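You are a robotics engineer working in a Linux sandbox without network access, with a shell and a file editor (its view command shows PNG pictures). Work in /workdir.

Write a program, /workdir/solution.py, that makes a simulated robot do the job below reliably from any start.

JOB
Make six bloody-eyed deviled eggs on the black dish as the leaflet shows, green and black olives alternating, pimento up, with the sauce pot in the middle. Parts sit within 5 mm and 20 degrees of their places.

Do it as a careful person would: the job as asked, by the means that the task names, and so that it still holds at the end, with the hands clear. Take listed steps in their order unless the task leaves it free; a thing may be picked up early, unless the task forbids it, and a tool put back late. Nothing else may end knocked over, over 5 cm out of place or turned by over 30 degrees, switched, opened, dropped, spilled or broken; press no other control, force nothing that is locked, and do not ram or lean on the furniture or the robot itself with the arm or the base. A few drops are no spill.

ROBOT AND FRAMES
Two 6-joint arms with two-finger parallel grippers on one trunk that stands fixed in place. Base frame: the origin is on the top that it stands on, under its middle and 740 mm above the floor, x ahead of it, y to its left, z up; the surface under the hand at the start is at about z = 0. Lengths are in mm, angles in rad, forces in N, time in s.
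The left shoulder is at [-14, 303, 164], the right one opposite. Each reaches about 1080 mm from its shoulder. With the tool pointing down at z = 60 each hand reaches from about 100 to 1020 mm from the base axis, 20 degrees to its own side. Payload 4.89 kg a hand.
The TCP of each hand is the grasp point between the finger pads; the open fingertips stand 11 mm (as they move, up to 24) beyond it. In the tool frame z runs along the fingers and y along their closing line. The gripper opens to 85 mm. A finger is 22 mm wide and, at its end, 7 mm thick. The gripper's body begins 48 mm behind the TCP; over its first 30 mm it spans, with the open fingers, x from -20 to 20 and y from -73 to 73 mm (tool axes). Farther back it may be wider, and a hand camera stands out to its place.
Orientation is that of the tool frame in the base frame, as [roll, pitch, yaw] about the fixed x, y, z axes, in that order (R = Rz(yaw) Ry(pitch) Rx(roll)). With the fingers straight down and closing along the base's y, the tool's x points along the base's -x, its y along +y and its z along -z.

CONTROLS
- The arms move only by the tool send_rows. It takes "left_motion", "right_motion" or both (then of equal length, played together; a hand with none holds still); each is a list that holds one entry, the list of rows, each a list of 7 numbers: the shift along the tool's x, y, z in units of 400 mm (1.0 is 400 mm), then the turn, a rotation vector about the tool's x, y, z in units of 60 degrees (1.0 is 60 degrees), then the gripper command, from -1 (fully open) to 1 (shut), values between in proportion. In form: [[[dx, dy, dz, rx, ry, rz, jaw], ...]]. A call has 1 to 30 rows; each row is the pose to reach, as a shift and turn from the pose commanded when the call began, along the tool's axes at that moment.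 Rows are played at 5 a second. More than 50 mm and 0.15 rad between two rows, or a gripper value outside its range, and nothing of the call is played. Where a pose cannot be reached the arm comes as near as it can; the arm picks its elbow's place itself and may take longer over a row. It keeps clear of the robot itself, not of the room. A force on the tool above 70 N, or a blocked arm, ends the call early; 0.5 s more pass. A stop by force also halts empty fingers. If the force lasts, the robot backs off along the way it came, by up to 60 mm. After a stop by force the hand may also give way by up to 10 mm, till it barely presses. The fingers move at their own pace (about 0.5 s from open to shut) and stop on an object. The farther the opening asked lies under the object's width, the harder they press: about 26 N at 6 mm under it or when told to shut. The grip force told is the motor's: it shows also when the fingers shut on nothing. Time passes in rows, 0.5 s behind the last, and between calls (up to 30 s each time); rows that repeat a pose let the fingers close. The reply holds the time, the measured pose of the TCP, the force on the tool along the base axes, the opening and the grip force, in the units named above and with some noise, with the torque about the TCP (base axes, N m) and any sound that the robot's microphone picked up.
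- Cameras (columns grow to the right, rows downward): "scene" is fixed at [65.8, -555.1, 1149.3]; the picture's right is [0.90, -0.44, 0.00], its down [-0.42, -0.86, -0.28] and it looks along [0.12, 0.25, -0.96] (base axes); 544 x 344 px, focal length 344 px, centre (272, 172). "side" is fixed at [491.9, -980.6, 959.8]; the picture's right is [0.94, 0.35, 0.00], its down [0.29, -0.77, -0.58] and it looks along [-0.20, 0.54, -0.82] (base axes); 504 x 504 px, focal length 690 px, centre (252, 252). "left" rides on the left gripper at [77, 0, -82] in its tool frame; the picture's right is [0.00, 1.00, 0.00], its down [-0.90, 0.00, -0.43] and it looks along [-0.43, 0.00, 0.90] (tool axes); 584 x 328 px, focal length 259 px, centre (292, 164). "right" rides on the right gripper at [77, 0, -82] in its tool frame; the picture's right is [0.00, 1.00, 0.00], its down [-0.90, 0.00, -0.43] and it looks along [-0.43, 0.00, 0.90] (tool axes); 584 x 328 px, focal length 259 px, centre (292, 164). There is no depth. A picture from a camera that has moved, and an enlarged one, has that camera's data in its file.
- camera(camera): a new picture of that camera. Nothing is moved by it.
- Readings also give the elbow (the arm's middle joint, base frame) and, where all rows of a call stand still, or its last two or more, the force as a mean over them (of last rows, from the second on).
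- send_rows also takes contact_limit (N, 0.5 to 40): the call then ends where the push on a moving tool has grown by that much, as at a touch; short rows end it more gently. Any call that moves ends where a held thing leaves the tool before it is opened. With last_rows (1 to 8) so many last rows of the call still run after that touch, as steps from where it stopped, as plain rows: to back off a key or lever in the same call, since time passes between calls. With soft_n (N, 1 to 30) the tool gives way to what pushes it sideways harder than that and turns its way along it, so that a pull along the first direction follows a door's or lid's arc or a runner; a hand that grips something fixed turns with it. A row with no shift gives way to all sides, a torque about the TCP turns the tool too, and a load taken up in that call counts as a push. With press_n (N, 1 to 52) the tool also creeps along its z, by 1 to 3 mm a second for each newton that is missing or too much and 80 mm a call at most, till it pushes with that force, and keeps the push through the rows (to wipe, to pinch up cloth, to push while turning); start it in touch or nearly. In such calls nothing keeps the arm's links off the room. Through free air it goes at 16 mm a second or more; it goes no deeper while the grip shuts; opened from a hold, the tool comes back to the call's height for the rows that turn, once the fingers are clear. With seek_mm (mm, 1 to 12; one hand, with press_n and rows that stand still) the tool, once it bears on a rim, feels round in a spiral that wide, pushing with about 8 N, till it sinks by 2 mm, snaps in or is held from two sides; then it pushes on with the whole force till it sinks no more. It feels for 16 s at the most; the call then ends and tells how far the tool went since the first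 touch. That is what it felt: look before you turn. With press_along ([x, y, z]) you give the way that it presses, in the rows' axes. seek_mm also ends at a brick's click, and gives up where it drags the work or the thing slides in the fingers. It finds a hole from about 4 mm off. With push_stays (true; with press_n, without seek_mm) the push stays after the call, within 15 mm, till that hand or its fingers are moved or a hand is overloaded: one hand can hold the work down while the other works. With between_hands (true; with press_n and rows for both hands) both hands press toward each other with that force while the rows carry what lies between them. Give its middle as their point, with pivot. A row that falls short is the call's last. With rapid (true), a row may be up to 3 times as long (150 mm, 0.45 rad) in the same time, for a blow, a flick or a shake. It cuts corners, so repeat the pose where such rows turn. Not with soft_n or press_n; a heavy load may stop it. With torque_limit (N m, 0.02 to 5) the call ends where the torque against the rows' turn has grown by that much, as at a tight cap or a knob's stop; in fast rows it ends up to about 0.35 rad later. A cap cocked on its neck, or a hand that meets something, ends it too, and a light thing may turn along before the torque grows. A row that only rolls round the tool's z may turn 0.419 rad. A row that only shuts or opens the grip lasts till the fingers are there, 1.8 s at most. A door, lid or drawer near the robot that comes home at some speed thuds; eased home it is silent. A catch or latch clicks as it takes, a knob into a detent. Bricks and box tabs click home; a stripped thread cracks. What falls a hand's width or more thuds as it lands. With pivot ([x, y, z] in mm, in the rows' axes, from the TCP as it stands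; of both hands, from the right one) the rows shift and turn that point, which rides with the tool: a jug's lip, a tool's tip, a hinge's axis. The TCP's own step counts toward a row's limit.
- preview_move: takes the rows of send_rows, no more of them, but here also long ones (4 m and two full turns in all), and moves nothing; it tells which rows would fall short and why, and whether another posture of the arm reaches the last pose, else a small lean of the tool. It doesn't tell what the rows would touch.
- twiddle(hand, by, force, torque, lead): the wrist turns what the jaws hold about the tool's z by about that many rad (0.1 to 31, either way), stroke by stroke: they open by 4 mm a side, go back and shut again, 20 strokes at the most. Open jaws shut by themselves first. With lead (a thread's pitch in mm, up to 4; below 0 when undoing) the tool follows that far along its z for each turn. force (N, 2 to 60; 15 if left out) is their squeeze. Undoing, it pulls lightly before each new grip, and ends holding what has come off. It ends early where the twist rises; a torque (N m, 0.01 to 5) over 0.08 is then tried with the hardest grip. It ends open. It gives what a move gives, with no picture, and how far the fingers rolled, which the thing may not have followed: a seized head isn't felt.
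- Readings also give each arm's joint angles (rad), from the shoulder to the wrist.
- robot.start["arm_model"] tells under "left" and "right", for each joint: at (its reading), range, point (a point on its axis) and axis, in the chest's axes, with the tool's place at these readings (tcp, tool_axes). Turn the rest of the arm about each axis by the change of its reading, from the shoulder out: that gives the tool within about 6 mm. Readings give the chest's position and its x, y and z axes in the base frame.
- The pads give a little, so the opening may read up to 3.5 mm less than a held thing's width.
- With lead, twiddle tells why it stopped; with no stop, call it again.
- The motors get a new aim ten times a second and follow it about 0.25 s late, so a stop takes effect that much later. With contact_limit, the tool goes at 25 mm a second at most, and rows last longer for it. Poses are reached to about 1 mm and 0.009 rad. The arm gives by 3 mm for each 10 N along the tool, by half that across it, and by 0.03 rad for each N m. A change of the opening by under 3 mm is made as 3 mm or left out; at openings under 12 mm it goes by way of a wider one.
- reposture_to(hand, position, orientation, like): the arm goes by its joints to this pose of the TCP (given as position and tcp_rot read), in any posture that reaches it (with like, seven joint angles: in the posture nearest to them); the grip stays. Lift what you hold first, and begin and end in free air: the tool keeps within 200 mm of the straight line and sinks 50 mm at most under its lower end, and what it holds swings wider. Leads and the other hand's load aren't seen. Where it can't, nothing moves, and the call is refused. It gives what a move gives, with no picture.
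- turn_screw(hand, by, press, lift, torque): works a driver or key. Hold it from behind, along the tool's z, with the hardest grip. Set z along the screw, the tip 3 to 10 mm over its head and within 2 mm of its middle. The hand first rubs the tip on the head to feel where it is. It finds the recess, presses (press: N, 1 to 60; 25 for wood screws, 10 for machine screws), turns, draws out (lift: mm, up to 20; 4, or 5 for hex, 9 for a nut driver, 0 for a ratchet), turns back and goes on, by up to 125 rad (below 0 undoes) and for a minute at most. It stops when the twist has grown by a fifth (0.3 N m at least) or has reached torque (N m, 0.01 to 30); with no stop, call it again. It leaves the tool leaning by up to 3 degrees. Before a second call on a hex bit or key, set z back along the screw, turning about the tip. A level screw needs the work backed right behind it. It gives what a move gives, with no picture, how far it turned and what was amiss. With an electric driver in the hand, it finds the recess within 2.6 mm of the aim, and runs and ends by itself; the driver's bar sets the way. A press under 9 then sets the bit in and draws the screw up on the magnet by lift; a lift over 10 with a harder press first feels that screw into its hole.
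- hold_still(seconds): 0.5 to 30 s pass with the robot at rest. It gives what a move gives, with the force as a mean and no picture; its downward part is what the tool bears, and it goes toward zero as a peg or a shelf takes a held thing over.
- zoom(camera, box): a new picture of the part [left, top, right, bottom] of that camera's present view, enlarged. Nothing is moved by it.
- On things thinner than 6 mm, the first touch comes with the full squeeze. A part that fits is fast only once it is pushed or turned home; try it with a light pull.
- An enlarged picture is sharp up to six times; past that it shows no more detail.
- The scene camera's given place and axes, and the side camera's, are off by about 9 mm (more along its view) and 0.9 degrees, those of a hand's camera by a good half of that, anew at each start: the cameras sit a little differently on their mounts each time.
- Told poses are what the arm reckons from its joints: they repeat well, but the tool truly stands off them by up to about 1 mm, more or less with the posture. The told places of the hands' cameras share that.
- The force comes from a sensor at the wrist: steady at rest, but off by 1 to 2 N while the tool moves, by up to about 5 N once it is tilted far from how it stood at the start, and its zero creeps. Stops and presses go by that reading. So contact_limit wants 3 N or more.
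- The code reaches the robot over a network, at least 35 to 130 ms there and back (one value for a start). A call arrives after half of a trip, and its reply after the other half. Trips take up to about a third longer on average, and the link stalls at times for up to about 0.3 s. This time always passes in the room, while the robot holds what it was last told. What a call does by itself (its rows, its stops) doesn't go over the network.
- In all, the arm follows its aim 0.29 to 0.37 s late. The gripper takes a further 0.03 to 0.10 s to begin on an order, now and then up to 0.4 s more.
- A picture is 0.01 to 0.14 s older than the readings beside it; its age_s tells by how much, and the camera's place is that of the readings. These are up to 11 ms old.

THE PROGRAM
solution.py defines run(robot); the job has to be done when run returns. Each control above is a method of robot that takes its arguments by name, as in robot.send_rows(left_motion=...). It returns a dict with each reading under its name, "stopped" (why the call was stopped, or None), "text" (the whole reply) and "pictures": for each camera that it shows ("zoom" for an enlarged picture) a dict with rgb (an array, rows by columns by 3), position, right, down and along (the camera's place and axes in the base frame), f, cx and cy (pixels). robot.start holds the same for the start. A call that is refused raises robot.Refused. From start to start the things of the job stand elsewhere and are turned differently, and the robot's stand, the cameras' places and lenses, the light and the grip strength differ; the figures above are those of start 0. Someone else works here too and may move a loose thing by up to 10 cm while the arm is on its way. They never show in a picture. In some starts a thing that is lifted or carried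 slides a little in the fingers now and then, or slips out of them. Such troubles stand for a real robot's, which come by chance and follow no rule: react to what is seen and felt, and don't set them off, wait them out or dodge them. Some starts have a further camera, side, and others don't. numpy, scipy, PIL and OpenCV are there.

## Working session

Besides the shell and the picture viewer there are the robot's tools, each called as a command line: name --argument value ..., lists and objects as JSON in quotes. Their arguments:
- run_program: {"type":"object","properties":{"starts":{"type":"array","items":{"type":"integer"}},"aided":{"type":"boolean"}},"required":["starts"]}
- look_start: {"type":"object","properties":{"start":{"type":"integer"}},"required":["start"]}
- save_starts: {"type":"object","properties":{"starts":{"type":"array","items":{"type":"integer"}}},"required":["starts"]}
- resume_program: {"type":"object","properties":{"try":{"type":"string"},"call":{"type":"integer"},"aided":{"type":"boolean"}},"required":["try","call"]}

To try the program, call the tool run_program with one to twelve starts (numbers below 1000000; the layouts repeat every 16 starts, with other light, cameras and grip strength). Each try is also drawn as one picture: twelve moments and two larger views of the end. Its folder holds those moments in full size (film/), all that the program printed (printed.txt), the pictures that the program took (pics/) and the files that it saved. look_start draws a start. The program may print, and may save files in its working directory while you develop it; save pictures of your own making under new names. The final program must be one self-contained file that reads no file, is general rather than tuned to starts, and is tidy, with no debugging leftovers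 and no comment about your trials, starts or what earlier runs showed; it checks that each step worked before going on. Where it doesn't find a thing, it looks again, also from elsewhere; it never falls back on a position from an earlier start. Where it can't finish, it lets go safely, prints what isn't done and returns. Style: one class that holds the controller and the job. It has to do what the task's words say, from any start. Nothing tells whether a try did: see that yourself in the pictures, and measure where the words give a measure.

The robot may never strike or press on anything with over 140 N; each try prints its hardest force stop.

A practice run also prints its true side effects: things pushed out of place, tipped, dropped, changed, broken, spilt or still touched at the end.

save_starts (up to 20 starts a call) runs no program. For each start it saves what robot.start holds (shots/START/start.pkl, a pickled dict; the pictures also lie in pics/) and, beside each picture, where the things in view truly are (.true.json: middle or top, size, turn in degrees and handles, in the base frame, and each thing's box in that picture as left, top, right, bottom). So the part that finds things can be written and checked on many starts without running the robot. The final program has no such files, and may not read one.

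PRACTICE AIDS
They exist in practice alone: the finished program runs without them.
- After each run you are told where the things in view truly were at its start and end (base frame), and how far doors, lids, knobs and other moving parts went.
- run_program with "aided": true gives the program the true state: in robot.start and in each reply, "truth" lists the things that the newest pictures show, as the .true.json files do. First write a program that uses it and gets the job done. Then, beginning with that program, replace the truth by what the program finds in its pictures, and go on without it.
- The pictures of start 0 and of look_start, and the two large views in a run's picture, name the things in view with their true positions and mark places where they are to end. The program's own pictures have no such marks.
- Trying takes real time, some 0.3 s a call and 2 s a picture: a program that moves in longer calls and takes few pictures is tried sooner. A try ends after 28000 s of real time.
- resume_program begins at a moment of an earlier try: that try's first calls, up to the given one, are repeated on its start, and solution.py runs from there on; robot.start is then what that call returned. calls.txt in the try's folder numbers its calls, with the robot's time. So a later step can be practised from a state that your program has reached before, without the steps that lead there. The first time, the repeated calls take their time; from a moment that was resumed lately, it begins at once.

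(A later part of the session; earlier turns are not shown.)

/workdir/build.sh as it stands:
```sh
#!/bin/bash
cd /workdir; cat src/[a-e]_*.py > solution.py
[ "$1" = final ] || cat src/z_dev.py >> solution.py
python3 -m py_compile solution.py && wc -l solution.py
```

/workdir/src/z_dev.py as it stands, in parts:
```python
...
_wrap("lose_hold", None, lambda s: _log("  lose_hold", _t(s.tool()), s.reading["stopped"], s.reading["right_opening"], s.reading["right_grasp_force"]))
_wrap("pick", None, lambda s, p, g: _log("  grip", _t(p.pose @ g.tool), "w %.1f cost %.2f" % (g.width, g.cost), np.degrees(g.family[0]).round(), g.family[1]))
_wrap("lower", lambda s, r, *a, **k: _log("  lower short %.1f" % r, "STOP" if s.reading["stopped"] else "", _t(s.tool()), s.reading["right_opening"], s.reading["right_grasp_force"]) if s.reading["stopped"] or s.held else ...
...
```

run_program --starts '[1,3,4,9,12,7]' --aided true

```text
start 1: the program crashed; ended at 142 s after 86 calls; force stops 0; side effects: none; picture: runs/015_start1/film.png
truly, at the start (base frame, mm): deviled egg dish middle [362.0, -116.0, 8.0], turned -95.0 degrees; dyed egg half middle [322.0, 109.0, 19.0], turned 46.0 degrees; yolk ball middle [192.0, -294.0, 15.0], turned -87.0 degrees; green olive middle [298.0, -294.0, 11.0], turned -87.0 degrees; dyed egg half middle [177.0, -202.0, 10.0], turned -31.0 degrees; yolk ball middle [195.0, -356.0, 15.0], turned -87.0 degrees; black olive middle [301.0, -350.0, 11.0], turned -87.0 degrees; dyed egg half middle [606.0, 140.0, 10.0], turned -36.0 degrees; yolk ball middle [199.0, -417.0, 15.0], turned -87.0 degrees; green olive middle [350.0, -403.0, 11.0], turned -87.0 degrees; dyed egg half middle [157.0, -43.0, 10.0], turned -10.0 degrees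; yolk ball middle [250.0, -290.0, 15.0], turned -87.0 degrees; black olive middle [304.0, -406.0, 11.0], turned -87.0 degrees; dyed egg half middle [451.0, 105.0, 19.0], turned 78.0 degrees; yolk ball middle [253.0, -352.0, 15.0], turned -87.0 degrees; green olive middle [347.0, -347.0, 11.0], turned -87.0 degrees
truly, at the end (base frame, mm): deviled egg dish middle [362.0, -116.0, 8.0], turned -95.0 degrees; dyed egg half middle [322.0, 109.0, 19.0], turned 46.0 degrees; yolk ball middle [192.0, -294.0, 15.0], turned -87.0 degrees; green olive middle [298.0, -294.0, 11.0], turned -87.0 degrees; dyed egg half middle [177.0, -202.0, 10.0], turned -31.0 degrees; yolk ball middle [195.0, -356.0, 15.0], turned -87.0 degrees; black olive middle [301.0, -350.0, 11.0], turned -87.0 degrees; dyed egg half middle [606.0, 140.0, 10.0], turned -36.0 degrees; yolk ball middle [199.0, -417.0, 15.0], turned -87.0 degrees; green olive middle [350.0, -403.0, 11.0], turned -87.0 degrees; dyed egg half middle [157.0, -43.0, 10.0], turned -10.0 degrees; yolk ball middle [250.0, -290.0, 15.0], turned -87.0 degrees; black olive middle [304.0, -406.0, 11.0], turned -87.0 degrees; dyed egg half middle [451.0, 105.0, 19.0], turned 78.0 degrees; yolk ball middle [253.0, -352.0, 15.0], turned -87.0 degrees; green olive middle [347.0, -347.0, 11.0], turned -87.0 degrees
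placed 0 setbacks 0
Traceback (most recent call last):
  File "solution.py", line 1414, in run
    try: job.make()
         ~~~~~~~~^^
  File "solution.py", line 1326, in make
    self.fill(self.next_place())
    ~~~~~~~~~^^^^^^^^^^^^^^^^^^^
  File "solution.py", line 1281, in fill
    self.pick(part, self.plan_grip(part, place), views)
    ~~~~~~~~~^^^^^^^^^^^^^^^^^^^^^^^^^^^^^^^^^^^^^^^^^^
  File "solution.py", line 1359, in outer
    if before: before(self, *a, **k)
               ~~~~~~^^^^^^^^^^^^^^^
TypeError: <lambda>() takes 3 positional arguments but 4 were given

start 3: the program crashed; ended at 153 s after 88 calls; force stops 0; side effects: none; picture: runs/015_start3/film.png
truly, at the start (base frame, mm): deviled egg dish middle [297.0, -159.0, 8.0], turned -90.0 degrees; dyed egg half middle [402.0, 114.0, 19.0], turned -27.0 degrees; yolk ball middle [188.0, -341.0, 15.0], turned -85.0 degrees; green olive middle [294.0, -337.0, 11.0], turned -85.0 degrees; dyed egg half middle [93.0, -205.0, 10.0], turned 154.0 degrees; yolk ball middle [194.0, -403.0, 15.0], turned -85.0 degrees; black olive middle [299.0, -393.0, 11.0], turned -85.0 degrees; dyed egg half middle [315.0, 141.0, 19.0], turned -106.0 degrees; yolk ball middle [199.0, -465.0, 15.0], turned -85.0 degrees; green olive middle [350.0, -444.0, 11.0], turned -85.0 degrees; dyed egg half middle [301.0, -10.0, 19.0], turned -4.0 degrees; yolk ball middle [245.0, -336.0, 15.0], turned -85.0 degrees; black olive middle [304.0, -449.0, 11.0], turned -85.0 degrees; dyed egg half middle [10.0, -105.0, 10.0], turned 170.0 degrees; yolk ball middle [251.0, -397.0, 15.0], turned -85.0 degrees; green olive middle [345.0, -389.0, 11.0], turned -85.0 degrees
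truly, at the end (base frame, mm): deviled egg dish middle [297.0, -159.0, 8.0], turned -90.0 degrees; dyed egg half middle [402.0, 114.0, 19.0], turned -27.0 degrees; yolk ball middle [188.0, -341.0, 15.0], turned -85.0 degrees; green olive middle [294.0, -337.0, 11.0], turned -85.0 degrees; dyed egg half middle [93.0, -205.0, 10.0], turned 154.0 degrees; yolk ball middle [194.0, -403.0, 15.0], turned -85.0 degrees; black olive middle [299.0, -393.0, 11.0], turned -85.0 degrees; dyed egg half middle [315.0, 141.0, 19.0], turned -106.0 degrees; yolk ball middle [199.0, -465.0, 15.0], turned -85.0 degrees; green olive middle [350.0, -444.0, 11.0], turned -85.0 degrees; dyed egg half middle [301.0, -10.0, 19.0], turned -4.0 degrees; yolk ball middle [245.0, -336.0, 15.0], turned -85.0 degrees; black olive middle [304.0, -449.0, 11.0], turned -85.0 degrees; dyed egg half middle [10.0, -105.0, 10.0], turned 170.0 degrees; yolk ball middle [251.0, -397.0, 15.0], turned -85.0 degrees; green olive middle [345.0, -389.0, 11.0], turned -85.0 degrees
placed 0 setbacks 0
Traceback (most recent call last):
  File "solution.py", line 1414, in run
    try: job.make()
         ~~~~~~~~^^
  File "solution.py", line 1326, in make
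    self.fill(self.next_place())
    ~~~~~~~~~^^^^^^^^^^^^^^^^^^^
  File "solution.py", line 1281, in fill
    self.pick(part, self.plan_grip(part, place), views)
    ~~~~~~~~~^^^^^^^^^^^^^^^^^^^^^^^^^^^^^^^^^^^^^^^^^^
  File "solution.py", line 1359, in outer
    if before: before(self, *a, **k)
               ~~~~~~^^^^^^^^^^^^^^^
TypeError: <lambda>() takes 3 positional arguments but 4 were given

start 4: the program crashed; ended at 148 s after 86 calls; force stops 0; side effects: none; picture: runs/015_start4/film.png
truly, at the start (base frame, mm): deviled egg dish middle [341.0, -346.0, 8.0], turned -88.0 degrees; dyed egg half middle [92.0, -147.0, 10.0], turned -176.0 degrees; yolk ball middle [87.0, -544.0, 15.0], turned -89.0 degrees; green olive middle [193.0, -548.0, 11.0], turned -89.0 degrees; dyed egg half middle [74.0, -224.0, 10.0], turned -23.0 degrees; yolk ball middle [89.0, -606.0, 15.0], turned -89.0 degrees; black olive middle [195.0, -604.0, 11.0], turned -89.0 degrees; dyed egg half middle [122.0, -31.0, 10.0], turned -56.0 degrees; yolk ball middle [90.0, -668.0, 15.0], turned -89.0 degrees; green olive middle [242.0, -659.0, 11.0], turned -89.0 degrees; dyed egg half middle [411.0, -87.0, 19.0], turned -160.0 degrees; yolk ball middle [145.0, -543.0, 15.0], turned -89.0 degrees; black olive middle [196.0, -660.0, 11.0], turned -89.0 degrees; dyed egg half middle [302.0, -66.0, 19.0], turned 66.0 degrees; yolk ball middle [147.0, -605.0, 15.0], turned -89.0 degrees; green olive middle [241.0, -603.0, 11.0], turned -89.0 degrees
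truly, at the end (base frame, mm): deviled egg dish middle [341.0, -346.0, 8.0], turned -88.0 degrees; dyed egg half middle [92.0, -147.0, 10.0], turned -176.0 degrees; yolk ball middle [87.0, -544.0, 15.0], turned -89.0 degrees; green olive middle [193.0, -548.0, 11.0], turned -89.0 degrees; dyed egg half middle [74.0, -224.0, 10.0], turned -23.0 degrees; yolk ball middle [89.0, -606.0, 15.0], turned -89.0 degrees; black olive middle [195.0, -604.0, 11.0], turned -89.0 degrees; dyed egg half middle [122.0, -31.0, 10.0], turned -56.0 degrees; yolk ball middle [90.0, -668.0, 15.0], turned -89.0 degrees; green olive middle [242.0, -659.0, 11.0], turned -89.0 degrees; dyed egg half middle [411.0, -87.0, 19.0], turned -160.0 degrees; yolk ball middle [145.0, -543.0, 15.0], turned -89.0 degrees; black olive middle [196.0, -660.0, 11.0], turned -89.0 degrees; dyed egg half middle [302.0, -66.0, 19.0], turned 66.0 degrees; yolk ball middle [147.0, -605.0, 15.0], turned -89.0 degrees; green olive middle [241.0, -603.0, 11.0], turned -89.0 degrees
placed 0 setbacks 0
Traceback (most recent call last):
  File "solution.py", line 1414, in run
    try: job.make()
         ~~~~~~~~^^
  File "solution.py", line 1326, in make
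    self.fill(self.next_place())
    ~~~~~~~~~^^^^^^^^^^^^^^^^^^^
  File "solution.py", line 1281, in fill
    self.pick(part, self.plan_grip(part, place), views)
    ~~~~~~~~~^^^^^^^^^^^^^^^^^^^^^^^^^^^^^^^^^^^^^^^^^^
  File "solution.py", line 1359, in outer
    if before: before(self, *a, **k)
               ~~~~~~^^^^^^^^^^^^^^^
TypeError: <lambda>() takes 3 positional arguments but 4 were given

start 9: the program crashed; ended at 155 s after 86 calls; force stops 0; side effects: none; picture: runs/015_start9/film.png
truly, at the start (base frame, mm): deviled egg dish middle [257.0, -309.0, 8.0], turned -5.0 degrees; dyed egg half middle [337.0, -18.0, 19.0], turned 3.0 degrees; yolk ball middle [282.0, -479.0, 15.0], turned -96.0 degrees; green olive middle [387.0, -495.0, 11.0], turned -96.0 degrees; dyed egg half middle [348.0, -118.0, 19.0], turned -35.0 degrees; yolk ball middle [276.0, -541.0, 15.0], turned -96.0 degrees; black olive middle [381.0, -551.0, 11.0], turned -96.0 degrees; dyed egg half middle [78.0, -79.0, 10.0], turned 93.0 degrees; yolk ball middle [270.0, -603.0, 15.0], turned -96.0 degrees; green olive middle [422.0, -611.0, 11.0], turned -96.0 degrees; dyed egg half middle [435.0, -18.0, 19.0], turned 121.0 degrees; yolk ball middle [340.0, -485.0, 15.0], turned -96.0 degrees; black olive middle [376.0, -607.0, 11.0], turned -96.0 degrees; dyed egg half middle [425.0, -306.0, 10.0], turned 102.0 degrees; yolk ball middle [334.0, -546.0, 15.0], turned -96.0 degrees; green olive middle [427.0, -556.0, 11.0], turned -96.0 degrees
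truly, at the end (base frame, mm): deviled egg dish middle [257.0, -309.0, 8.0], turned -5.0 degrees; dyed egg half middle [337.0, -18.0, 19.0], turned 3.0 degrees; yolk ball middle [282.0, -479.0, 15.0], turned -96.0 degrees; green olive middle [387.0, -495.0, 11.0], turned -96.0 degrees; dyed egg half middle [348.0, -118.0, 19.0], turned -35.0 degrees; yolk ball middle [276.0, -541.0, 15.0], turned -96.0 degrees; black olive middle [381.0, -551.0, 11.0], turned -96.0 degrees; dyed egg half middle [78.0, -79.0, 10.0], turned 93.0 degrees; yolk ball middle [270.0, -603.0, 15.0], turned -96.0 degrees; green olive middle [422.0, -611.0, 11.0], turned -96.0 degrees; dyed egg half middle [435.0, -18.0, 19.0], turned 121.0 degrees; yolk ball middle [340.0, -485.0, 15.0], turned -96.0 degrees; black olive middle [376.0, -607.0, 11.0], turned -96.0 degrees; dyed egg half middle [425.0, -306.0, 10.0], turned 102.0 degrees; yolk ball middle [334.0, -546.0, 15.0], turned -96.0 degrees; green olive middle [427.0, -556.0, 11.0], turned -96.0 degrees
placed 0 setbacks 0
Traceback (most recent call last):
  File "solution.py", line 1414, in run
    try: job.make()
         ~~~~~~~~^^
  File "solution.py", line 1326, in make
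    self.fill(self.next_place())
    ~~~~~~~~~^^^^^^^^^^^^^^^^^^^
  File "solution.py", line 1281, in fill
    self.pick(part, self.plan_grip(part, place), views)
    ~~~~~~~~~^^^^^^^^^^^^^^^^^^^^^^^^^^^^^^^^^^^^^^^^^^
  File "solution.py", line 1359, in outer
    if before: before(self, *a, **k)
               ~~~~~~^^^^^^^^^^^^^^^
TypeError: <lambda>() takes 3 positional arguments but 4 were given

start 12: the program crashed; ended at 153 s after 88 calls; force stops 0; side effects: none; picture: runs/015_start12/film.png
truly, at the start (base frame, mm): deviled egg dish middle [380.0, -259.0, 8.0], turned -92.0 degrees; dyed egg half middle [399.0, 44.0, 19.0], turned 106.0 degrees; yolk ball middle [237.0, -439.0, 15.0], turned -84.0 degrees; green olive middle [343.0, -435.0, 11.0], turned -84.0 degrees; dyed egg half middle [304.0, 57.0, 19.0], turned -153.0 degrees; yolk ball middle [243.0, -501.0, 15.0], turned -84.0 degrees; black olive middle [348.0, -491.0, 11.0], turned -84.0 degrees; dyed egg half middle [200.0, -203.0, 10.0], turned -116.0 degrees; yolk ball middle [249.0, -563.0, 15.0], turned -84.0 degrees; green olive middle [400.0, -542.0, 11.0], turned -84.0 degrees; dyed egg half middle [323.0, -30.0, 19.0], turned 87.0 degrees; yolk ball middle [294.0, -434.0, 15.0], turned -84.0 degrees; black olive middle [354.0, -546.0, 11.0], turned -84.0 degrees; dyed egg half middle [615.0, 17.0, 10.0], turned 119.0 degrees; yolk ball middle [301.0, -495.0, 15.0], turned -84.0 degrees; green olive middle [394.0, -486.0, 11.0], turned -84.0 degrees
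truly, at the end (base frame, mm): deviled egg dish middle [380.0, -259.0, 8.0], turned -92.0 degrees; dyed egg half middle [399.0, 44.0, 19.0], turned 106.0 degrees; yolk ball middle [237.0, -439.0, 15.0], turned -84.0 degrees; green olive middle [343.0, -435.0, 11.0], turned -84.0 degrees; dyed egg half middle [304.0, 57.0, 19.0], turned -153.0 degrees; yolk ball middle [243.0, -501.0, 15.0], turned -84.0 degrees; black olive middle [348.0, -491.0, 11.0], turned -84.0 degrees; dyed egg half middle [200.0, -203.0, 10.0], turned -116.0 degrees; yolk ball middle [249.0, -563.0, 15.0], turned -84.0 degrees; green olive middle [400.0, -542.0, 11.0], turned -84.0 degrees; dyed egg half middle [323.0, -30.0, 19.0], turned 87.0 degrees; yolk ball middle [294.0, -434.0, 15.0], turned -84.0 degrees; black olive middle [354.0, -546.0, 11.0], turned -84.0 degrees; dyed egg half middle [615.0, 17.0, 10.0], turned 119.0 degrees; yolk ball middle [301.0, -495.0, 15.0], turned -84.0 degrees; green olive middle [394.0, -486.0, 11.0], turned -84.0 degrees
placed 0 setbacks 0
Traceback (most recent call last):
  File "solution.py", line 1414, in run
    try: job.make()
         ~~~~~~~~^^
  File "solution.py", line 1326, in make
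    self.fill(self.next_place())
    ~~~~~~~~~^^^^^^^^^^^^^^^^^^^
  File "solution.py", line 1281, in fill
    self.pick(part, self.plan_grip(part, place), views)
    ~~~~~~~~~^^^^^^^^^^^^^^^^^^^^^^^^^^^^^^^^^^^^^^^^^^
  File "solution.py", line 1359, in outer
    if before: before(self, *a, **k)
               ~~~~~~^^^^^^^^^^^^^^^
TypeError: <lambda>() takes 3 positional arguments but 4 were given

start 7: the program crashed; ended at 153 s after 87 calls; force stops 0; side effects: none; picture: runs/015_start7/film.png
truly, at the start (base frame, mm): deviled egg dish middle [339.0, -117.0, 8.0], turned -93.0 degrees; dyed egg half middle [373.0, 89.0, 19.0], turned -154.0 degrees; yolk ball middle [219.0, -293.0, 15.0], turned -87.0 degrees; green olive middle [326.0, -293.0, 11.0], turned -87.0 degrees; dyed egg half middle [157.0, -176.0, 10.0], turned 149.0 degrees; yolk ball middle [223.0, -355.0, 15.0], turned -87.0 degrees; black olive middle [328.0, -349.0, 11.0], turned -87.0 degrees; dyed egg half middle [441.0, 203.0, 12.0], turned 11.0 degrees; yolk ball middle [226.0, -417.0, 15.0], turned -87.0 degrees; green olive middle [377.0, -403.0, 11.0], turned -87.0 degrees; dyed egg half middle [135.0, 128.0, 10.0], turned 119.0 degrees; yolk ball middle [277.0, -290.0, 15.0], turned -87.0 degrees; black olive middle [331.0, -405.0, 11.0], turned -87.0 degrees; dyed egg half middle [279.0, 59.0, 19.0], turned 138.0 degrees; yolk ball middle [280.0, -352.0, 15.0], turned -87.0 degrees; green olive middle [374.0, -347.0, 11.0], turned -87.0 degrees
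truly, at the end (base frame, mm): deviled egg dish middle [339.0, -117.0, 8.0], turned -93.0 degrees; dyed egg half middle [373.0, 89.0, 19.0], turned -154.0 degrees; yolk ball middle [219.0, -293.0, 15.0], turned -87.0 degrees; green olive middle [326.0, -293.0, 11.0], turned -87.0 degrees; dyed egg half middle [157.0, -176.0, 10.0], turned 149.0 degrees; yolk ball middle [223.0, -355.0, 15.0], turned -87.0 degrees; black olive middle [328.0, -349.0, 11.0], turned -87.0 degrees; dyed egg half middle [441.0, 203.0, 12.0], turned 11.0 degrees; yolk ball middle [226.0, -417.0, 15.0], turned -87.0 degrees; green olive middle [377.0, -403.0, 11.0], turned -87.0 degrees; dyed egg half middle [135.0, 128.0, 10.0], turned 119.0 degrees; yolk ball middle [277.0, -290.0, 15.0], turned -87.0 degrees; black olive middle [331.0, -405.0, 11.0], turned -87.0 degrees; dyed egg half middle [279.0, 59.0, 19.0], turned 138.0 degrees; yolk ball middle [280.0, -352.0, 15.0], turned -87.0 degrees; green olive middle [374.0, -347.0, 11.0], turned -87.0 degrees
placed 0 setbacks 0
Traceback (most recent call last):
  File "solution.py", line 1414, in run
    try: job.make()
         ~~~~~~~~^^
  File "solution.py", line 1326, in make
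    self.fill(self.next_place())
    ~~~~~~~~~^^^^^^^^^^^^^^^^^^^
  File "solution.py", line 1281, in fill
    self.pick(part, self.plan_grip(part, place), views)
    ~~~~~~~~~^^^^^^^^^^^^^^^^^^^^^^^^^^^^^^^^^^^^^^^^^^
  File "solution.py", line 1359, in outer
    if before: before(self, *a, **k)
               ~~~~~~^^^^^^^^^^^^^^^
TypeError: <lambda>() takes 3 positional arguments but 4 were given
```

```bash
cd /workdir && sed -i 's/_wrap("pick", None, lambda s, p, g: /_wrap("pick", None, lambda s, p, g, *a: /' src/z_dev.py && ./build.sh && cat runs/015_start1/log.txt; python3 -m pyflakes solution.py 2>&1 | head; python3 -m pylint --version 2>&1 | head -1
```

```text
1419 solution.py
[ 93.0] mount 104 [-0.59 -0.66 -2.07 -0.45  0.72 -0.51] miss 0.22
[ 93.0] mount 100 [-0.64 -0.61 -2.27 -0.45  0.71 -0.49] miss 0.23
[106.4] dish (362.2 -116.1 14.6 | yaw -35 tilt 0.0) 0.93 [([362.0, -116.0, 8.0], -95.0)]
[106.4]    loose egg half  (177.5 -202.9 19.4 | yaw 146 tilt 0.0) 0.29   TRUE err [ 0.5 -0.9 -0.6] yaw -31.0 tilt 0 dyed 
[106.4]    loose egg half  (322.4 108.8 27.8 | yaw 59 tilt 0.0) 0.20   TRUE err [ 0.4 -0.2 -1.2] yaw 46.0 tilt 0 dyed 
[106.4]    loose egg half  (157.0 -43.6 19.7 | yaw 154 tilt 0.0) 0.28   TRUE err [-0.  -0.6 -0.3] yaw -10.0 tilt 0 dyed 
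[106.4]    loose egg half  (130.8 114.9 19.6 | yaw 1 tilt 0.0) 0.25   TRUE ?
[106.4]    loose egg half  (451.6 104.7 28.1 | yaw 60 tilt 0.0) 0.19   TRUE err [ 0.6 -0.3 -0.9] yaw 78.0 tilt 0 dyed 
[106.4]    loose egg half  (607.2 139.3 18.4 | yaw 118 tilt 0.0) 0.21   TRUE err [ 1.2 -0.7 -1.6] yaw -36.0 tilt 0 dyed 
[106.4]    loose yolk  (253.7 -353.1 25.9 | yaw -0 tilt 0.0) 0.97   TRUE err [ 0.7 -1.1 -0.1] yaw -87.0 tilt 0 yolk 
[106.4]    loose yolk  (257.1 -415.0 25.7 | yaw -0 tilt 0.0) 0.96   TRUE ?
[106.4]    loose yolk  (192.5 -294.2 25.5 | yaw 0 tilt 0.0) 0.95   TRUE err [ 0.5 -0.2 -0.5] yaw -87.0 tilt 0 yolk 
[106.4]    loose yolk  (199.1 -418.2 25.9 | yaw -0 tilt 0.0) 0.90   TRUE err [ 0.1 -1.2 -0.1] yaw -87.0 tilt 0 yolk 
[106.4]    loose yolk  (250.4 -291.1 25.5 | yaw 0 tilt 0.0) 0.89   TRUE err [ 0.4 -1.1 -0.5] yaw -87.0 tilt 0 yolk 
[106.4]    loose yolk  (195.8 -356.3 25.7 | yaw 0 tilt 0.0) 0.90   TRUE err [ 0.8 -0.3 -0.3] yaw -87.0 tilt 0 yolk 
[106.4]    loose olive green (298.6 -294.5 17.0 | yaw 0 tilt 0.0) 0.92   TRUE err [ 0.6 -0.5 -1. ] yaw -87.0 tilt 0 green
[106.4]    loose olive green (347.6 -348.0 17.2 | yaw 0 tilt 0.0) 0.90   TRUE err [ 0.6 -1.  -0.8] yaw -87.0 tilt 0 green
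[106.4]    loose olive green (350.8 -403.8 17.1 | yaw 0 tilt 0.0) 0.56   TRUE err [ 0.8 -0.8 -0.9] yaw -87.0 tilt 0 green
[106.4]    loose olive black (301.6 -350.6 17.1 | yaw 0 tilt 0.0) 0.24   TRUE err [ 0.6 -0.6 -0.9] yaw -87.0 tilt 0 black
[106.4]    loose olive black (344.8 -291.9 16.7 | yaw 0 tilt 0.0) 0.24   TRUE ?
[106.4]    loose olive black (304.6 -406.5 17.0 | yaw 0 tilt 0.0) 0.33   TRUE err [ 0.6 -0.5 -1. ] yaw -87.0 tilt 0 black
[106.4]    loose sauce pot  (454.4 -285.9 35.9 | yaw 0 tilt 0.0) 0.44 
[106.4] cloud 20422 wall 692.2212048971215 cpu 48
[141.8] examine egg half  (451.5 104.6 28.2 | yaw 77 tilt 0.0) 0.93   TRUE err [ 0.5 -0.4 -0.8] yaw 78.0 tilt 0 dyed  pic 41
Traceback (most recent call last):
  File "solution.py", line 1414, in run
    try: job.make()
         ~~~~~~~~^^
  File "solution.py", line 1326, in make
    self.fill(self.next_place())
    ~~~~~~~~~^^^^^^^^^^^^^^^^^^^
  File "solution.py", line 1281, in fill
    self.pick(part, self.plan_grip(part, place), views)
    ~~~~~~~~~^^^^^^^^^^^^^^^^^^^^^^^^^^^^^^^^^^^^^^^^^^
  File "solution.py", line 1359, in outer
    if before: before(self, *a, **k)
               ~~~~~~^^^^^^^^^^^^^^^
TypeError: <lambda>() takes 3 positional arguments but 4 were given
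[141.8] END cpu 52 rss 277
python3.13: No module named pyflakes
python3.13: No module named pylint
```

run_program --starts '[1,4]' --aided true

```text
start 1: the program ran to its end; ended at 967 s after 765 calls; force stops 0; side effects: none; picture: runs/016_start1/film.png
truly, at the start (base frame, mm): deviled egg dish middle [362.0, -116.0, 8.0], turned -95.0 degrees; dyed egg half middle [322.0, 109.0, 19.0], turned 46.0 degrees; yolk ball middle [192.0, -294.0, 15.0], turned -87.0 degrees; green olive middle [298.0, -294.0, 11.0], turned -87.0 degrees; dyed egg half middle [177.0, -202.0, 10.0], turned -31.0 degrees; yolk ball middle [195.0, -356.0, 15.0], turned -87.0 degrees; black olive middle [301.0, -350.0, 11.0], turned -87.0 degrees; dyed egg half middle [606.0, 140.0, 10.0], turned -36.0 degrees; yolk ball middle [199.0, -417.0, 15.0], turned -87.0 degrees; green olive middle [350.0, -403.0, 11.0], turned -87.0 degrees; dyed egg half middle [157.0, -43.0, 10.0], turned -10.0 degrees; yolk ball middle [250.0, -290.0, 15.0], turned -87.0 degrees; black olive middle [304.0, -406.0, 11.0], turned -87.0 degrees; dyed egg half middle [451.0, 105.0, 19.0], turned 78.0 degrees; yolk ball middle [253.0, -352.0, 15.0], turned -87.0 degrees; green olive middle [347.0, -347.0, 11.0], turned -87.0 degrees
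truly, at the end (base frame, mm): deviled egg dish middle [362.0, -116.0, 8.0], turned -95.0 degrees; dyed egg half middle [355.0, -184.0, 18.0], turned 84.0 degrees; yolk ball middle [306.0, -76.0, 31.0], turned -107.0 degrees; green olive middle [355.0, -184.0, 44.0], turned -77.0 degrees; dyed egg half middle [416.0, -155.0, 18.0], turned -35.0 degrees; yolk ball middle [355.0, -184.0, 30.0], turned -60.0 degrees; black olive middle [416.0, -155.0, 44.0], turned -3.0 degrees; dyed egg half middle [423.0, -87.0, 18.0], turned 24.0 degrees; yolk ball middle [300.0, -143.0, 30.0], turned -42.0 degrees; green olive middle [305.0, -76.0, 44.0], turned -32.0 degrees; dyed egg half middle [367.0, -48.0, 18.0], turned -94.0 degrees; yolk ball middle [423.0, -87.0, 30.0], turned -60.0 degrees; black olive middle [300.0, -144.0, 44.0], turned -34.0 degrees; dyed egg half middle [300.0, -143.0, 18.0], turned 25.0 degrees; yolk ball middle [367.0, -48.0, 30.0], turned -40.0 degrees; green olive middle [423.0, -87.0, 44.0], turned 28.0 degrees
placed 19 setbacks 4

start 4: the program ran to its end; ended at 886 s after 695 calls; force stops 0; side effects: none; picture: runs/016_start4/film.png
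truly, at the start (base frame, mm): deviled egg dish middle [341.0, -346.0, 8.0], turned -88.0 degrees; dyed egg half middle [92.0, -147.0, 10.0], turned -176.0 degrees; yolk ball middle [87.0, -544.0, 15.0], turned -89.0 degrees; green olive middle [193.0, -548.0, 11.0], turned -89.0 degrees; dyed egg half middle [74.0, -224.0, 10.0], turned -23.0 degrees; yolk ball middle [89.0, -606.0, 15.0], turned -89.0 degrees; black olive middle [195.0, -604.0, 11.0], turned -89.0 degrees; dyed egg half middle [122.0, -31.0, 10.0], turned -56.0 degrees; yolk ball middle [90.0, -668.0, 15.0], turned -89.0 degrees; green olive middle [242.0, -659.0, 11.0], turned -89.0 degrees; dyed egg half middle [411.0, -87.0, 19.0], turned -160.0 degrees; yolk ball middle [145.0, -543.0, 15.0], turned -89.0 degrees; black olive middle [196.0, -660.0, 11.0], turned -89.0 degrees; dyed egg half middle [302.0, -66.0, 19.0], turned 66.0 degrees; yolk ball middle [147.0, -605.0, 15.0], turned -89.0 degrees; green olive middle [241.0, -603.0, 11.0], turned -89.0 degrees
truly, at the end (base frame, mm): deviled egg dish middle [341.0, -347.0, 8.0], turned -87.0 degrees; dyed egg half middle [345.0, -413.0, 18.0], turned 94.0 degrees; yolk ball middle [284.0, -384.0, 30.0], turned 2.0 degrees; green olive middle [284.0, -384.0, 44.0], turned -42.0 degrees; dyed egg half middle [402.0, -379.0, 18.0], turned -28.0 degrees; yolk ball middle [345.0, -413.0, 30.0], turned -55.0 degrees; black olive middle [346.0, -412.0, 44.0], turned 20.0 degrees; dyed egg half middle [400.0, -310.0, 18.0], turned 33.0 degrees; yolk ball middle [402.0, -379.0, 31.0], turned -41.0 degrees; green olive middle [401.0, -379.0, 44.0], turned -43.0 degrees; dyed egg half middle [281.0, -316.0, 18.0], turned 152.0 degrees; yolk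 ball middle [281.0, -316.0, 30.0], turned -8.0 degrees; black olive middle [399.0, -310.0, 44.0], turned -10.0 degrees; dyed egg half middle [338.0, -279.0, 18.0], turned 93.0 degrees; yolk ball middle [338.0, -279.0, 30.0], turned 3.0 degrees; green olive middle [338.0, -279.0, 44.0], turned -11.0 degrees
placed 19 setbacks 4
```

```bash
cd /workdir; for s in 1 4; do echo == $s; grep -n -B3 -A4 -E '!!|lose_|STOP|INSPECTED|END' runs/016_start$s/log.txt | cut -c1-210; done
```

```text
== 1
61-[283.0]   seat (368.4 -48.1 27.4 | yaw 85 tilt 0.1) ['0.91', '0.87'] dish (362.0 -115.8 14.5 | yaw 25 tilt 0.1)
62-[287.8]   lower short 0.3  (367.9 -47.3 41.1 | yaw 85 tilt 9) 41.2 4.4
63-[290.5]   DONE 0.90 (0.2 0.1 0.7 | yaw -180 tilt 0.6)   TRUE err [ 0.3 -1.   0.1] yaw -95.0 tilt 0 dyed  pic 78
64:[344.6] !! Setback: the hand did not arrive (None) pic 102 ['make', 'fill', 'take_stock', 'survey', 'stereo_pair', 'travel', 'follow', 'fail_at'] (76.3 19.8 399.5 | yaw 73 tilt 25)
65-[406.0] dish (362.3 -116.1 14.3 | yaw 25 tilt 0.1) 0.67 [([362.0, -116.0, 8.0], -95.0)]
66-[406.0]    loose egg half  (606.9 139.1 17.8 | yaw 116 tilt 0.0) 0.21   TRUE err [ 0.9 -0.9 -2.2] yaw -36.0 tilt 0 dyed 
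67-[406.0]    loose yolk  (199.5 -418.1 23.6 | yaw 0 tilt 0.0) 0.87   TRUE err [ 0.4 -1.1 -2.4] yaw -87.0 tilt 0 yolk 
68-[406.0]    loose yolk  (197.0 -354.7 24.0 | yaw -1 tilt 10.9) 0.88   TRUE err [ 0.5 -0.1 -1.8] yaw -87.0 tilt 0 yolk 
--
78-[406.0]    loose olive black (301.4 -350.7 16.1 | yaw -0 tilt 0.0) 0.26   TRUE err [ 0.4 -0.7 -1.9] yaw -87.0 tilt 0 black
79-[406.0]    loose sauce pot  (453.8 -286.1 35.8 | yaw 0 tilt 0.0) 0.34 
80-[406.0] cloud 19920 wall 691.9119714112514 cpu 90
81:[406.0] !! Setback: a egg half was missing pic 130 ['make', 'fill'] (473.5 -62.1 163.4 | yaw 79 tilt 26)
82-[438.9] examine egg half  (607.3 139.2 19.0 | yaw 141 tilt 0.0) 0.68   TRUE err [ 1.3 -0.8 -1. ] yaw -36.0 tilt 0 dyed  pic 134
83-[438.9]   grip (605.9 141.1 33.3 | yaw -54 tilt 26) w 43.0 cost 2.70 -26.0 0
84-[455.2]     jaw 40.4 41.6 2.6
85-[458.9]     jaw 39.8 41.6 3.1
--
194-[886.5] examine olive green (424.4 -87.6 51.3 | yaw 115 tilt 0.0) 0.86   TRUE err [ 1.4 -0.6  0.3] yaw 28.0 tilt 2 green pic 250
195-[893.0] examine olive green (306.1 -76.9 50.9 | yaw 52 tilt 7.8) 0.76   TRUE err [-0.9 -0.8 -0. ] yaw -32.0 tilt 1 green pic 254
196-[900.5] examine olive black (368.0 -46.4 50.6 | yaw 20 tilt 19.1) 0.84   TRUE ? pic 258
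197:[900.5] !! Setback: the olive does not sit right pic 258 ['make', 'inspect', 'verify', 'book'] (411.8 -99.5 125.4 | yaw 16 tilt 0)
198-[907.0] examine olive black (368.2 -46.5 50.6 | yaw 14 tilt 20.2) 0.81   TRUE ? pic 262
199-[907.0]   grip (373.4 -44.3 66.0 | yaw 58 tilt 20) w 18.0 cost 0.00 0.0 0
200-[915.5]   squeeze 16.2 19.6 5.0 last fit 0.77
201-[918.7]   hold 0.70 [ -2.87   0.22   5.69   2.7  -18.18   0.4 ]   TRUE ? pic 264
202-[918.7]   seat (366.6 -47.6 50.7 | yaw 85 tilt 0.2) ['0.69', '0.93'] dish (361.8 -115.4 14.9 | yaw 25 tilt 0.2)
203-[924.1]   lower short 0.5  (370.3 -44.4 74.1 | yaw 55 tilt 18) 19.2 3.9
204-[932.6] examine olive black (362.7 -42.5 50.7 | yaw 12 tilt 38.9) 0.88   TRUE ? pic 270
205:[932.6] !! Setback: the olive does not sit right pic 270 ['make', 'fill', 'confirm', 'book'] (424.2 -0.2 96.3 | yaw 50 tilt 41)
206-[938.9] examine olive black (362.8 -42.5 50.7 | yaw 12 tilt 39.0) 0.87   TRUE ? pic 274
207-[938.9]   grip (359.6 -32.7 63.5 | yaw 90 tilt 39) w 18.0 cost 0.00 0.0 0
208-[946.9]   squeeze 16.2 18.0 4.1 last fit 0.91
209-[951.2]   hold 1.00 [-0.21 -0.49  0.12  0.94  4.95 -0.  ]   TRUE ? pic 276
210-[951.2]   seat (367.6 -48.5 50.7 | yaw 85 tilt 0.2) ['0.77', '0.93'] dish (362.1 -115.6 14.9 | yaw 25 tilt 0.2)
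211-[956.0]   lower short 0.6  (366.0 -50.0 67.7 | yaw 55 tilt 5) 17.2 2.8
212-[958.7]   DONE 0.97 (-2.1 1.9 0.5 | yaw -105 tilt 1.5)   TRUE ? pic 278
213:[964.4] INSPECTED ['0.75', '0.65', '0.79', '0.75', '0.72', '0.64', '0.95'] pic 282
214:[966.8] END cpu 129 rss 274
== 4
39-[199.5]   grip (92.4 -147.6 29.1 | yaw 94 tilt 0) w 55.0 cost 0.30 0.0 0
40-[211.7]   stopped: stopped in row 3 (right hand): the held thing left the tool; the commanded pose is now the measured one (92.5 -147.5 29.1 | yaw 94 tilt 0)
41-[211.7]   squeeze 52.4 53.7 8.1 last fit 0.93
42:[212.7]   lose_hold (92.2 -147.8 63.5 | yaw 94 tilt 1) stopped in row 3 (right hand): the held thing left the tool; the commanded pose is now the measured one 52.5 0.1
43:[212.7] !! Setback: the egg half slipped out pic 59 ['make', 'fill', 'pick', 'move', 'follow', 'play', 'lose_hold'] (92.2 -147.8 63.5 | yaw 94 tilt 1)
44-[222.1] searched (92.2 -147.8 63.5 | yaw 94 tilt 1) missing [0, 0, 0, 0] last [('egg half', '', '(92.4 -147.7 19.1 | yaw -5 tilt 0.0)')] pic 63
45-[229.1] examine egg half  (92.7 -147.8 19.7 | yaw 3 tilt 0.0) 0.96   TRUE err [ 0.7 -0.8 -0.3] yaw -177.0 tilt 0 dyed  pic 67
46-[229.1]   grip (92.7 -147.8 29.2 | yaw 93 tilt 0) w 55.0 cost 0.30 0.0 0
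47-[235.7]   squeeze 52.4 54.0 4.1 last fit 0.97
48-[241.3]   hold 0.89 [-1.21 -0.57  0.47  6.79  0.88  0.22]   TRUE err [ 0.5 -0.4 -0.5] yaw 92.0 tilt 7 dyed  pic 69
49-[241.3]   seat (344.7 -414.8 27.7 | yaw -88 tilt 0.1) ['0.89', '0.91'] dish (341.8 -346.9 14.6 | yaw -28 tilt 0.1)
50:[246.8]   lower short 0.8 STOP (343.9 -416.1 38.9 | yaw 3 tilt 7) 54.0 3.7
51-[249.5]   DONE 0.92 (1.1 0.2 0.9 | yaw 0 tilt 0.1)   TRUE err [-0.1 -0.9  0.6] yaw 93.0 tilt 0 dyed  pic 71
52-[257.5] examine egg half  (302.3 -66.5 28.0 | yaw 66 tilt 0.0) 0.93   TRUE err [ 0.3 -0.6 -1. ] yaw 66.0 tilt 0 dyed  pic 75
53-[257.5]   grip (302.3 -66.5 39.8 | yaw 66 tilt 0) w 42.0 cost 0.00 0.0 0
54-[265.0]   squeeze 39.4 41.1 5.0 last fit 0.93
--
169-[736.7]   DONE 1.00 (0.3 -0.2 0.7 | yaw 90 tilt 0.4)  pic 199
170-[750.5] examine olive black (280.8 -315.1 50.5 | yaw 63 tilt 0.0) 0.70   TRUE ? pic 207
171-[758.8] examine olive black (346.1 -414.5 52.4 | yaw 108 tilt 24.6) 0.75   TRUE err [-0.8 -0.3  2.1] yaw 18.0 tilt 1 black pic 211
172:[758.8] !! Setback: the olive does not sit right pic 211 ['make', 'inspect', 'verify', 'book'] (419.3 -374.9 107.3 | yaw 76 tilt 26)
173-[765.8] examine olive black (345.3 -415.1 50.5 | yaw 108 tilt 0.0) 0.70   TRUE err [ 1.3 -0.1 -0.5] yaw 18.0 tilt 1 black pic 215
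174-[765.8]   grip (345.3 -415.1 66.9 | yaw 3 tilt 0) w 18.0 cost 0.00 0.0 0
175-[776.1]   squeeze 16.2 17.1 4.3 last fit 0.70
176-[779.1]   hold 1.00 [-0.45 -0.52 -0.33  0.33  0.26 -0.  ]   TRUE err [ 0.8 -0.4 -0.7] yaw 18.0 tilt 1 black pic 217
--
179-[786.9]   DONE 0.95 (1.0 -0.8 0.6 | yaw -165 tilt 0.4)   TRUE err [-0.5 -0.8  0.8] yaw 18.0 tilt 1 black pic 219
180-[799.3] examine olive green (338.7 -278.2 50.1 | yaw 78 tilt 0.0) 0.82   TRUE err [ 0.7 -0.2 -0.9] yaw -11.0 tilt 0 green pic 227
181-[806.9] examine olive black (345.5 -415.8 51.2 | yaw 108 tilt 14.3) 0.68   TRUE err [-1.1 -1.5  0.4] yaw 18.0 tilt 1 black pic 231
182:[806.9] !! Setback: the olive does not sit right pic 231 ['make', 'inspect', 'verify', 'book'] (427.8 -432.5 106.7 | yaw 35 tilt 26)
183-[814.0] examine olive black (345.9 -415.8 51.1 | yaw 106 tilt 13.7) 0.69   TRUE err [ 0.8 -2.5  0.3] yaw 18.0 tilt 1 black pic 235
184-[814.0]   grip (346.1 -412.0 67.0 | yaw 16 tilt 14) w 18.0 cost 0.00 0.0 0
185-[823.0]   squeeze 16.2 18.9 8.3 last fit 0.68
186-[826.4]   hold 0.67 [-0.02 -1.28 -0.29 -2.37 -1.44  0.02]   TRUE err [ 0.7 -1.9  0. ] yaw 2.0 tilt 19 black pic 237
187-[826.4]   seat (344.7 -415.5 51.0 | yaw -87 tilt 0.3) ['0.68', '0.53'] dish (342.1 -347.6 14.8 | yaw -27 tilt 0.3)
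188-[832.0]   lower short 1.4  (345.6 -413.9 69.0 | yaw 3 tilt 3) 18.9 7.6
189-[840.6] examine olive black (347.0 -418.8 51.4 | yaw 78 tilt 29.0) 0.68   TRUE err [-0.5 -1.4 -0.7] yaw 3.0 tilt 25 black pic 243
190:[840.6] !! Setback: the olive does not sit right pic 243 ['make', 'fill', 'confirm', 'book'] (403.8 -400.3 114.2 | yaw 1 tilt 26)
191-[848.3] examine olive black (346.6 -418.1 51.6 | yaw 72 tilt 24.3) 0.68   TRUE err [-0.4 -1.1 -0.7] yaw 3.0 tilt 25 black pic 247
192-[848.3]   grip (351.5 -422.8 66.6 | yaw -18 tilt 24) w 18.0 cost 0.00 0.0 0
193-[857.1]   squeeze 16.2 18.0 5.1 last fit 0.67
194-[861.0]   hold 0.95 [ 2.52 -1.23 -1.6  -3.78 -4.24 -0.02]   TRUE err [-1.2 -0.8  1.5] yaw 20.0 tilt 12 black pic 249
195-[861.0]   seat (345.5 -413.8 51.0 | yaw -87 tilt 0.3) ['0.62', '0.94'] dish (342.1 -347.5 14.8 | yaw -27 tilt 0.3)
196:[866.5]   lower short 1.1 STOP (348.9 -411.4 66.6 | yaw 3 tilt 6) 18.0 4.9
197-[869.3]   DONE 0.97 (-2.7 0.6 1.6 | yaw 180 tilt 1.0)   TRUE err [ 0.1 -0.5  1.6] yaw 20.0 tilt 0 black pic 251
198-[882.0] examine olive green (338.8 -279.1 50.7 | yaw 78 tilt 0.0) 0.79   TRUE err [ 0.8 -0.1 -0.3] yaw -11.0 tilt 0 green pic 259
199:[882.0] INSPECTED ['0.74', '0.79', '0.79', '0.70', '0.60', '0.77', '0.99'] pic 259
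200:[886.1] END cpu 102 rss 273
```

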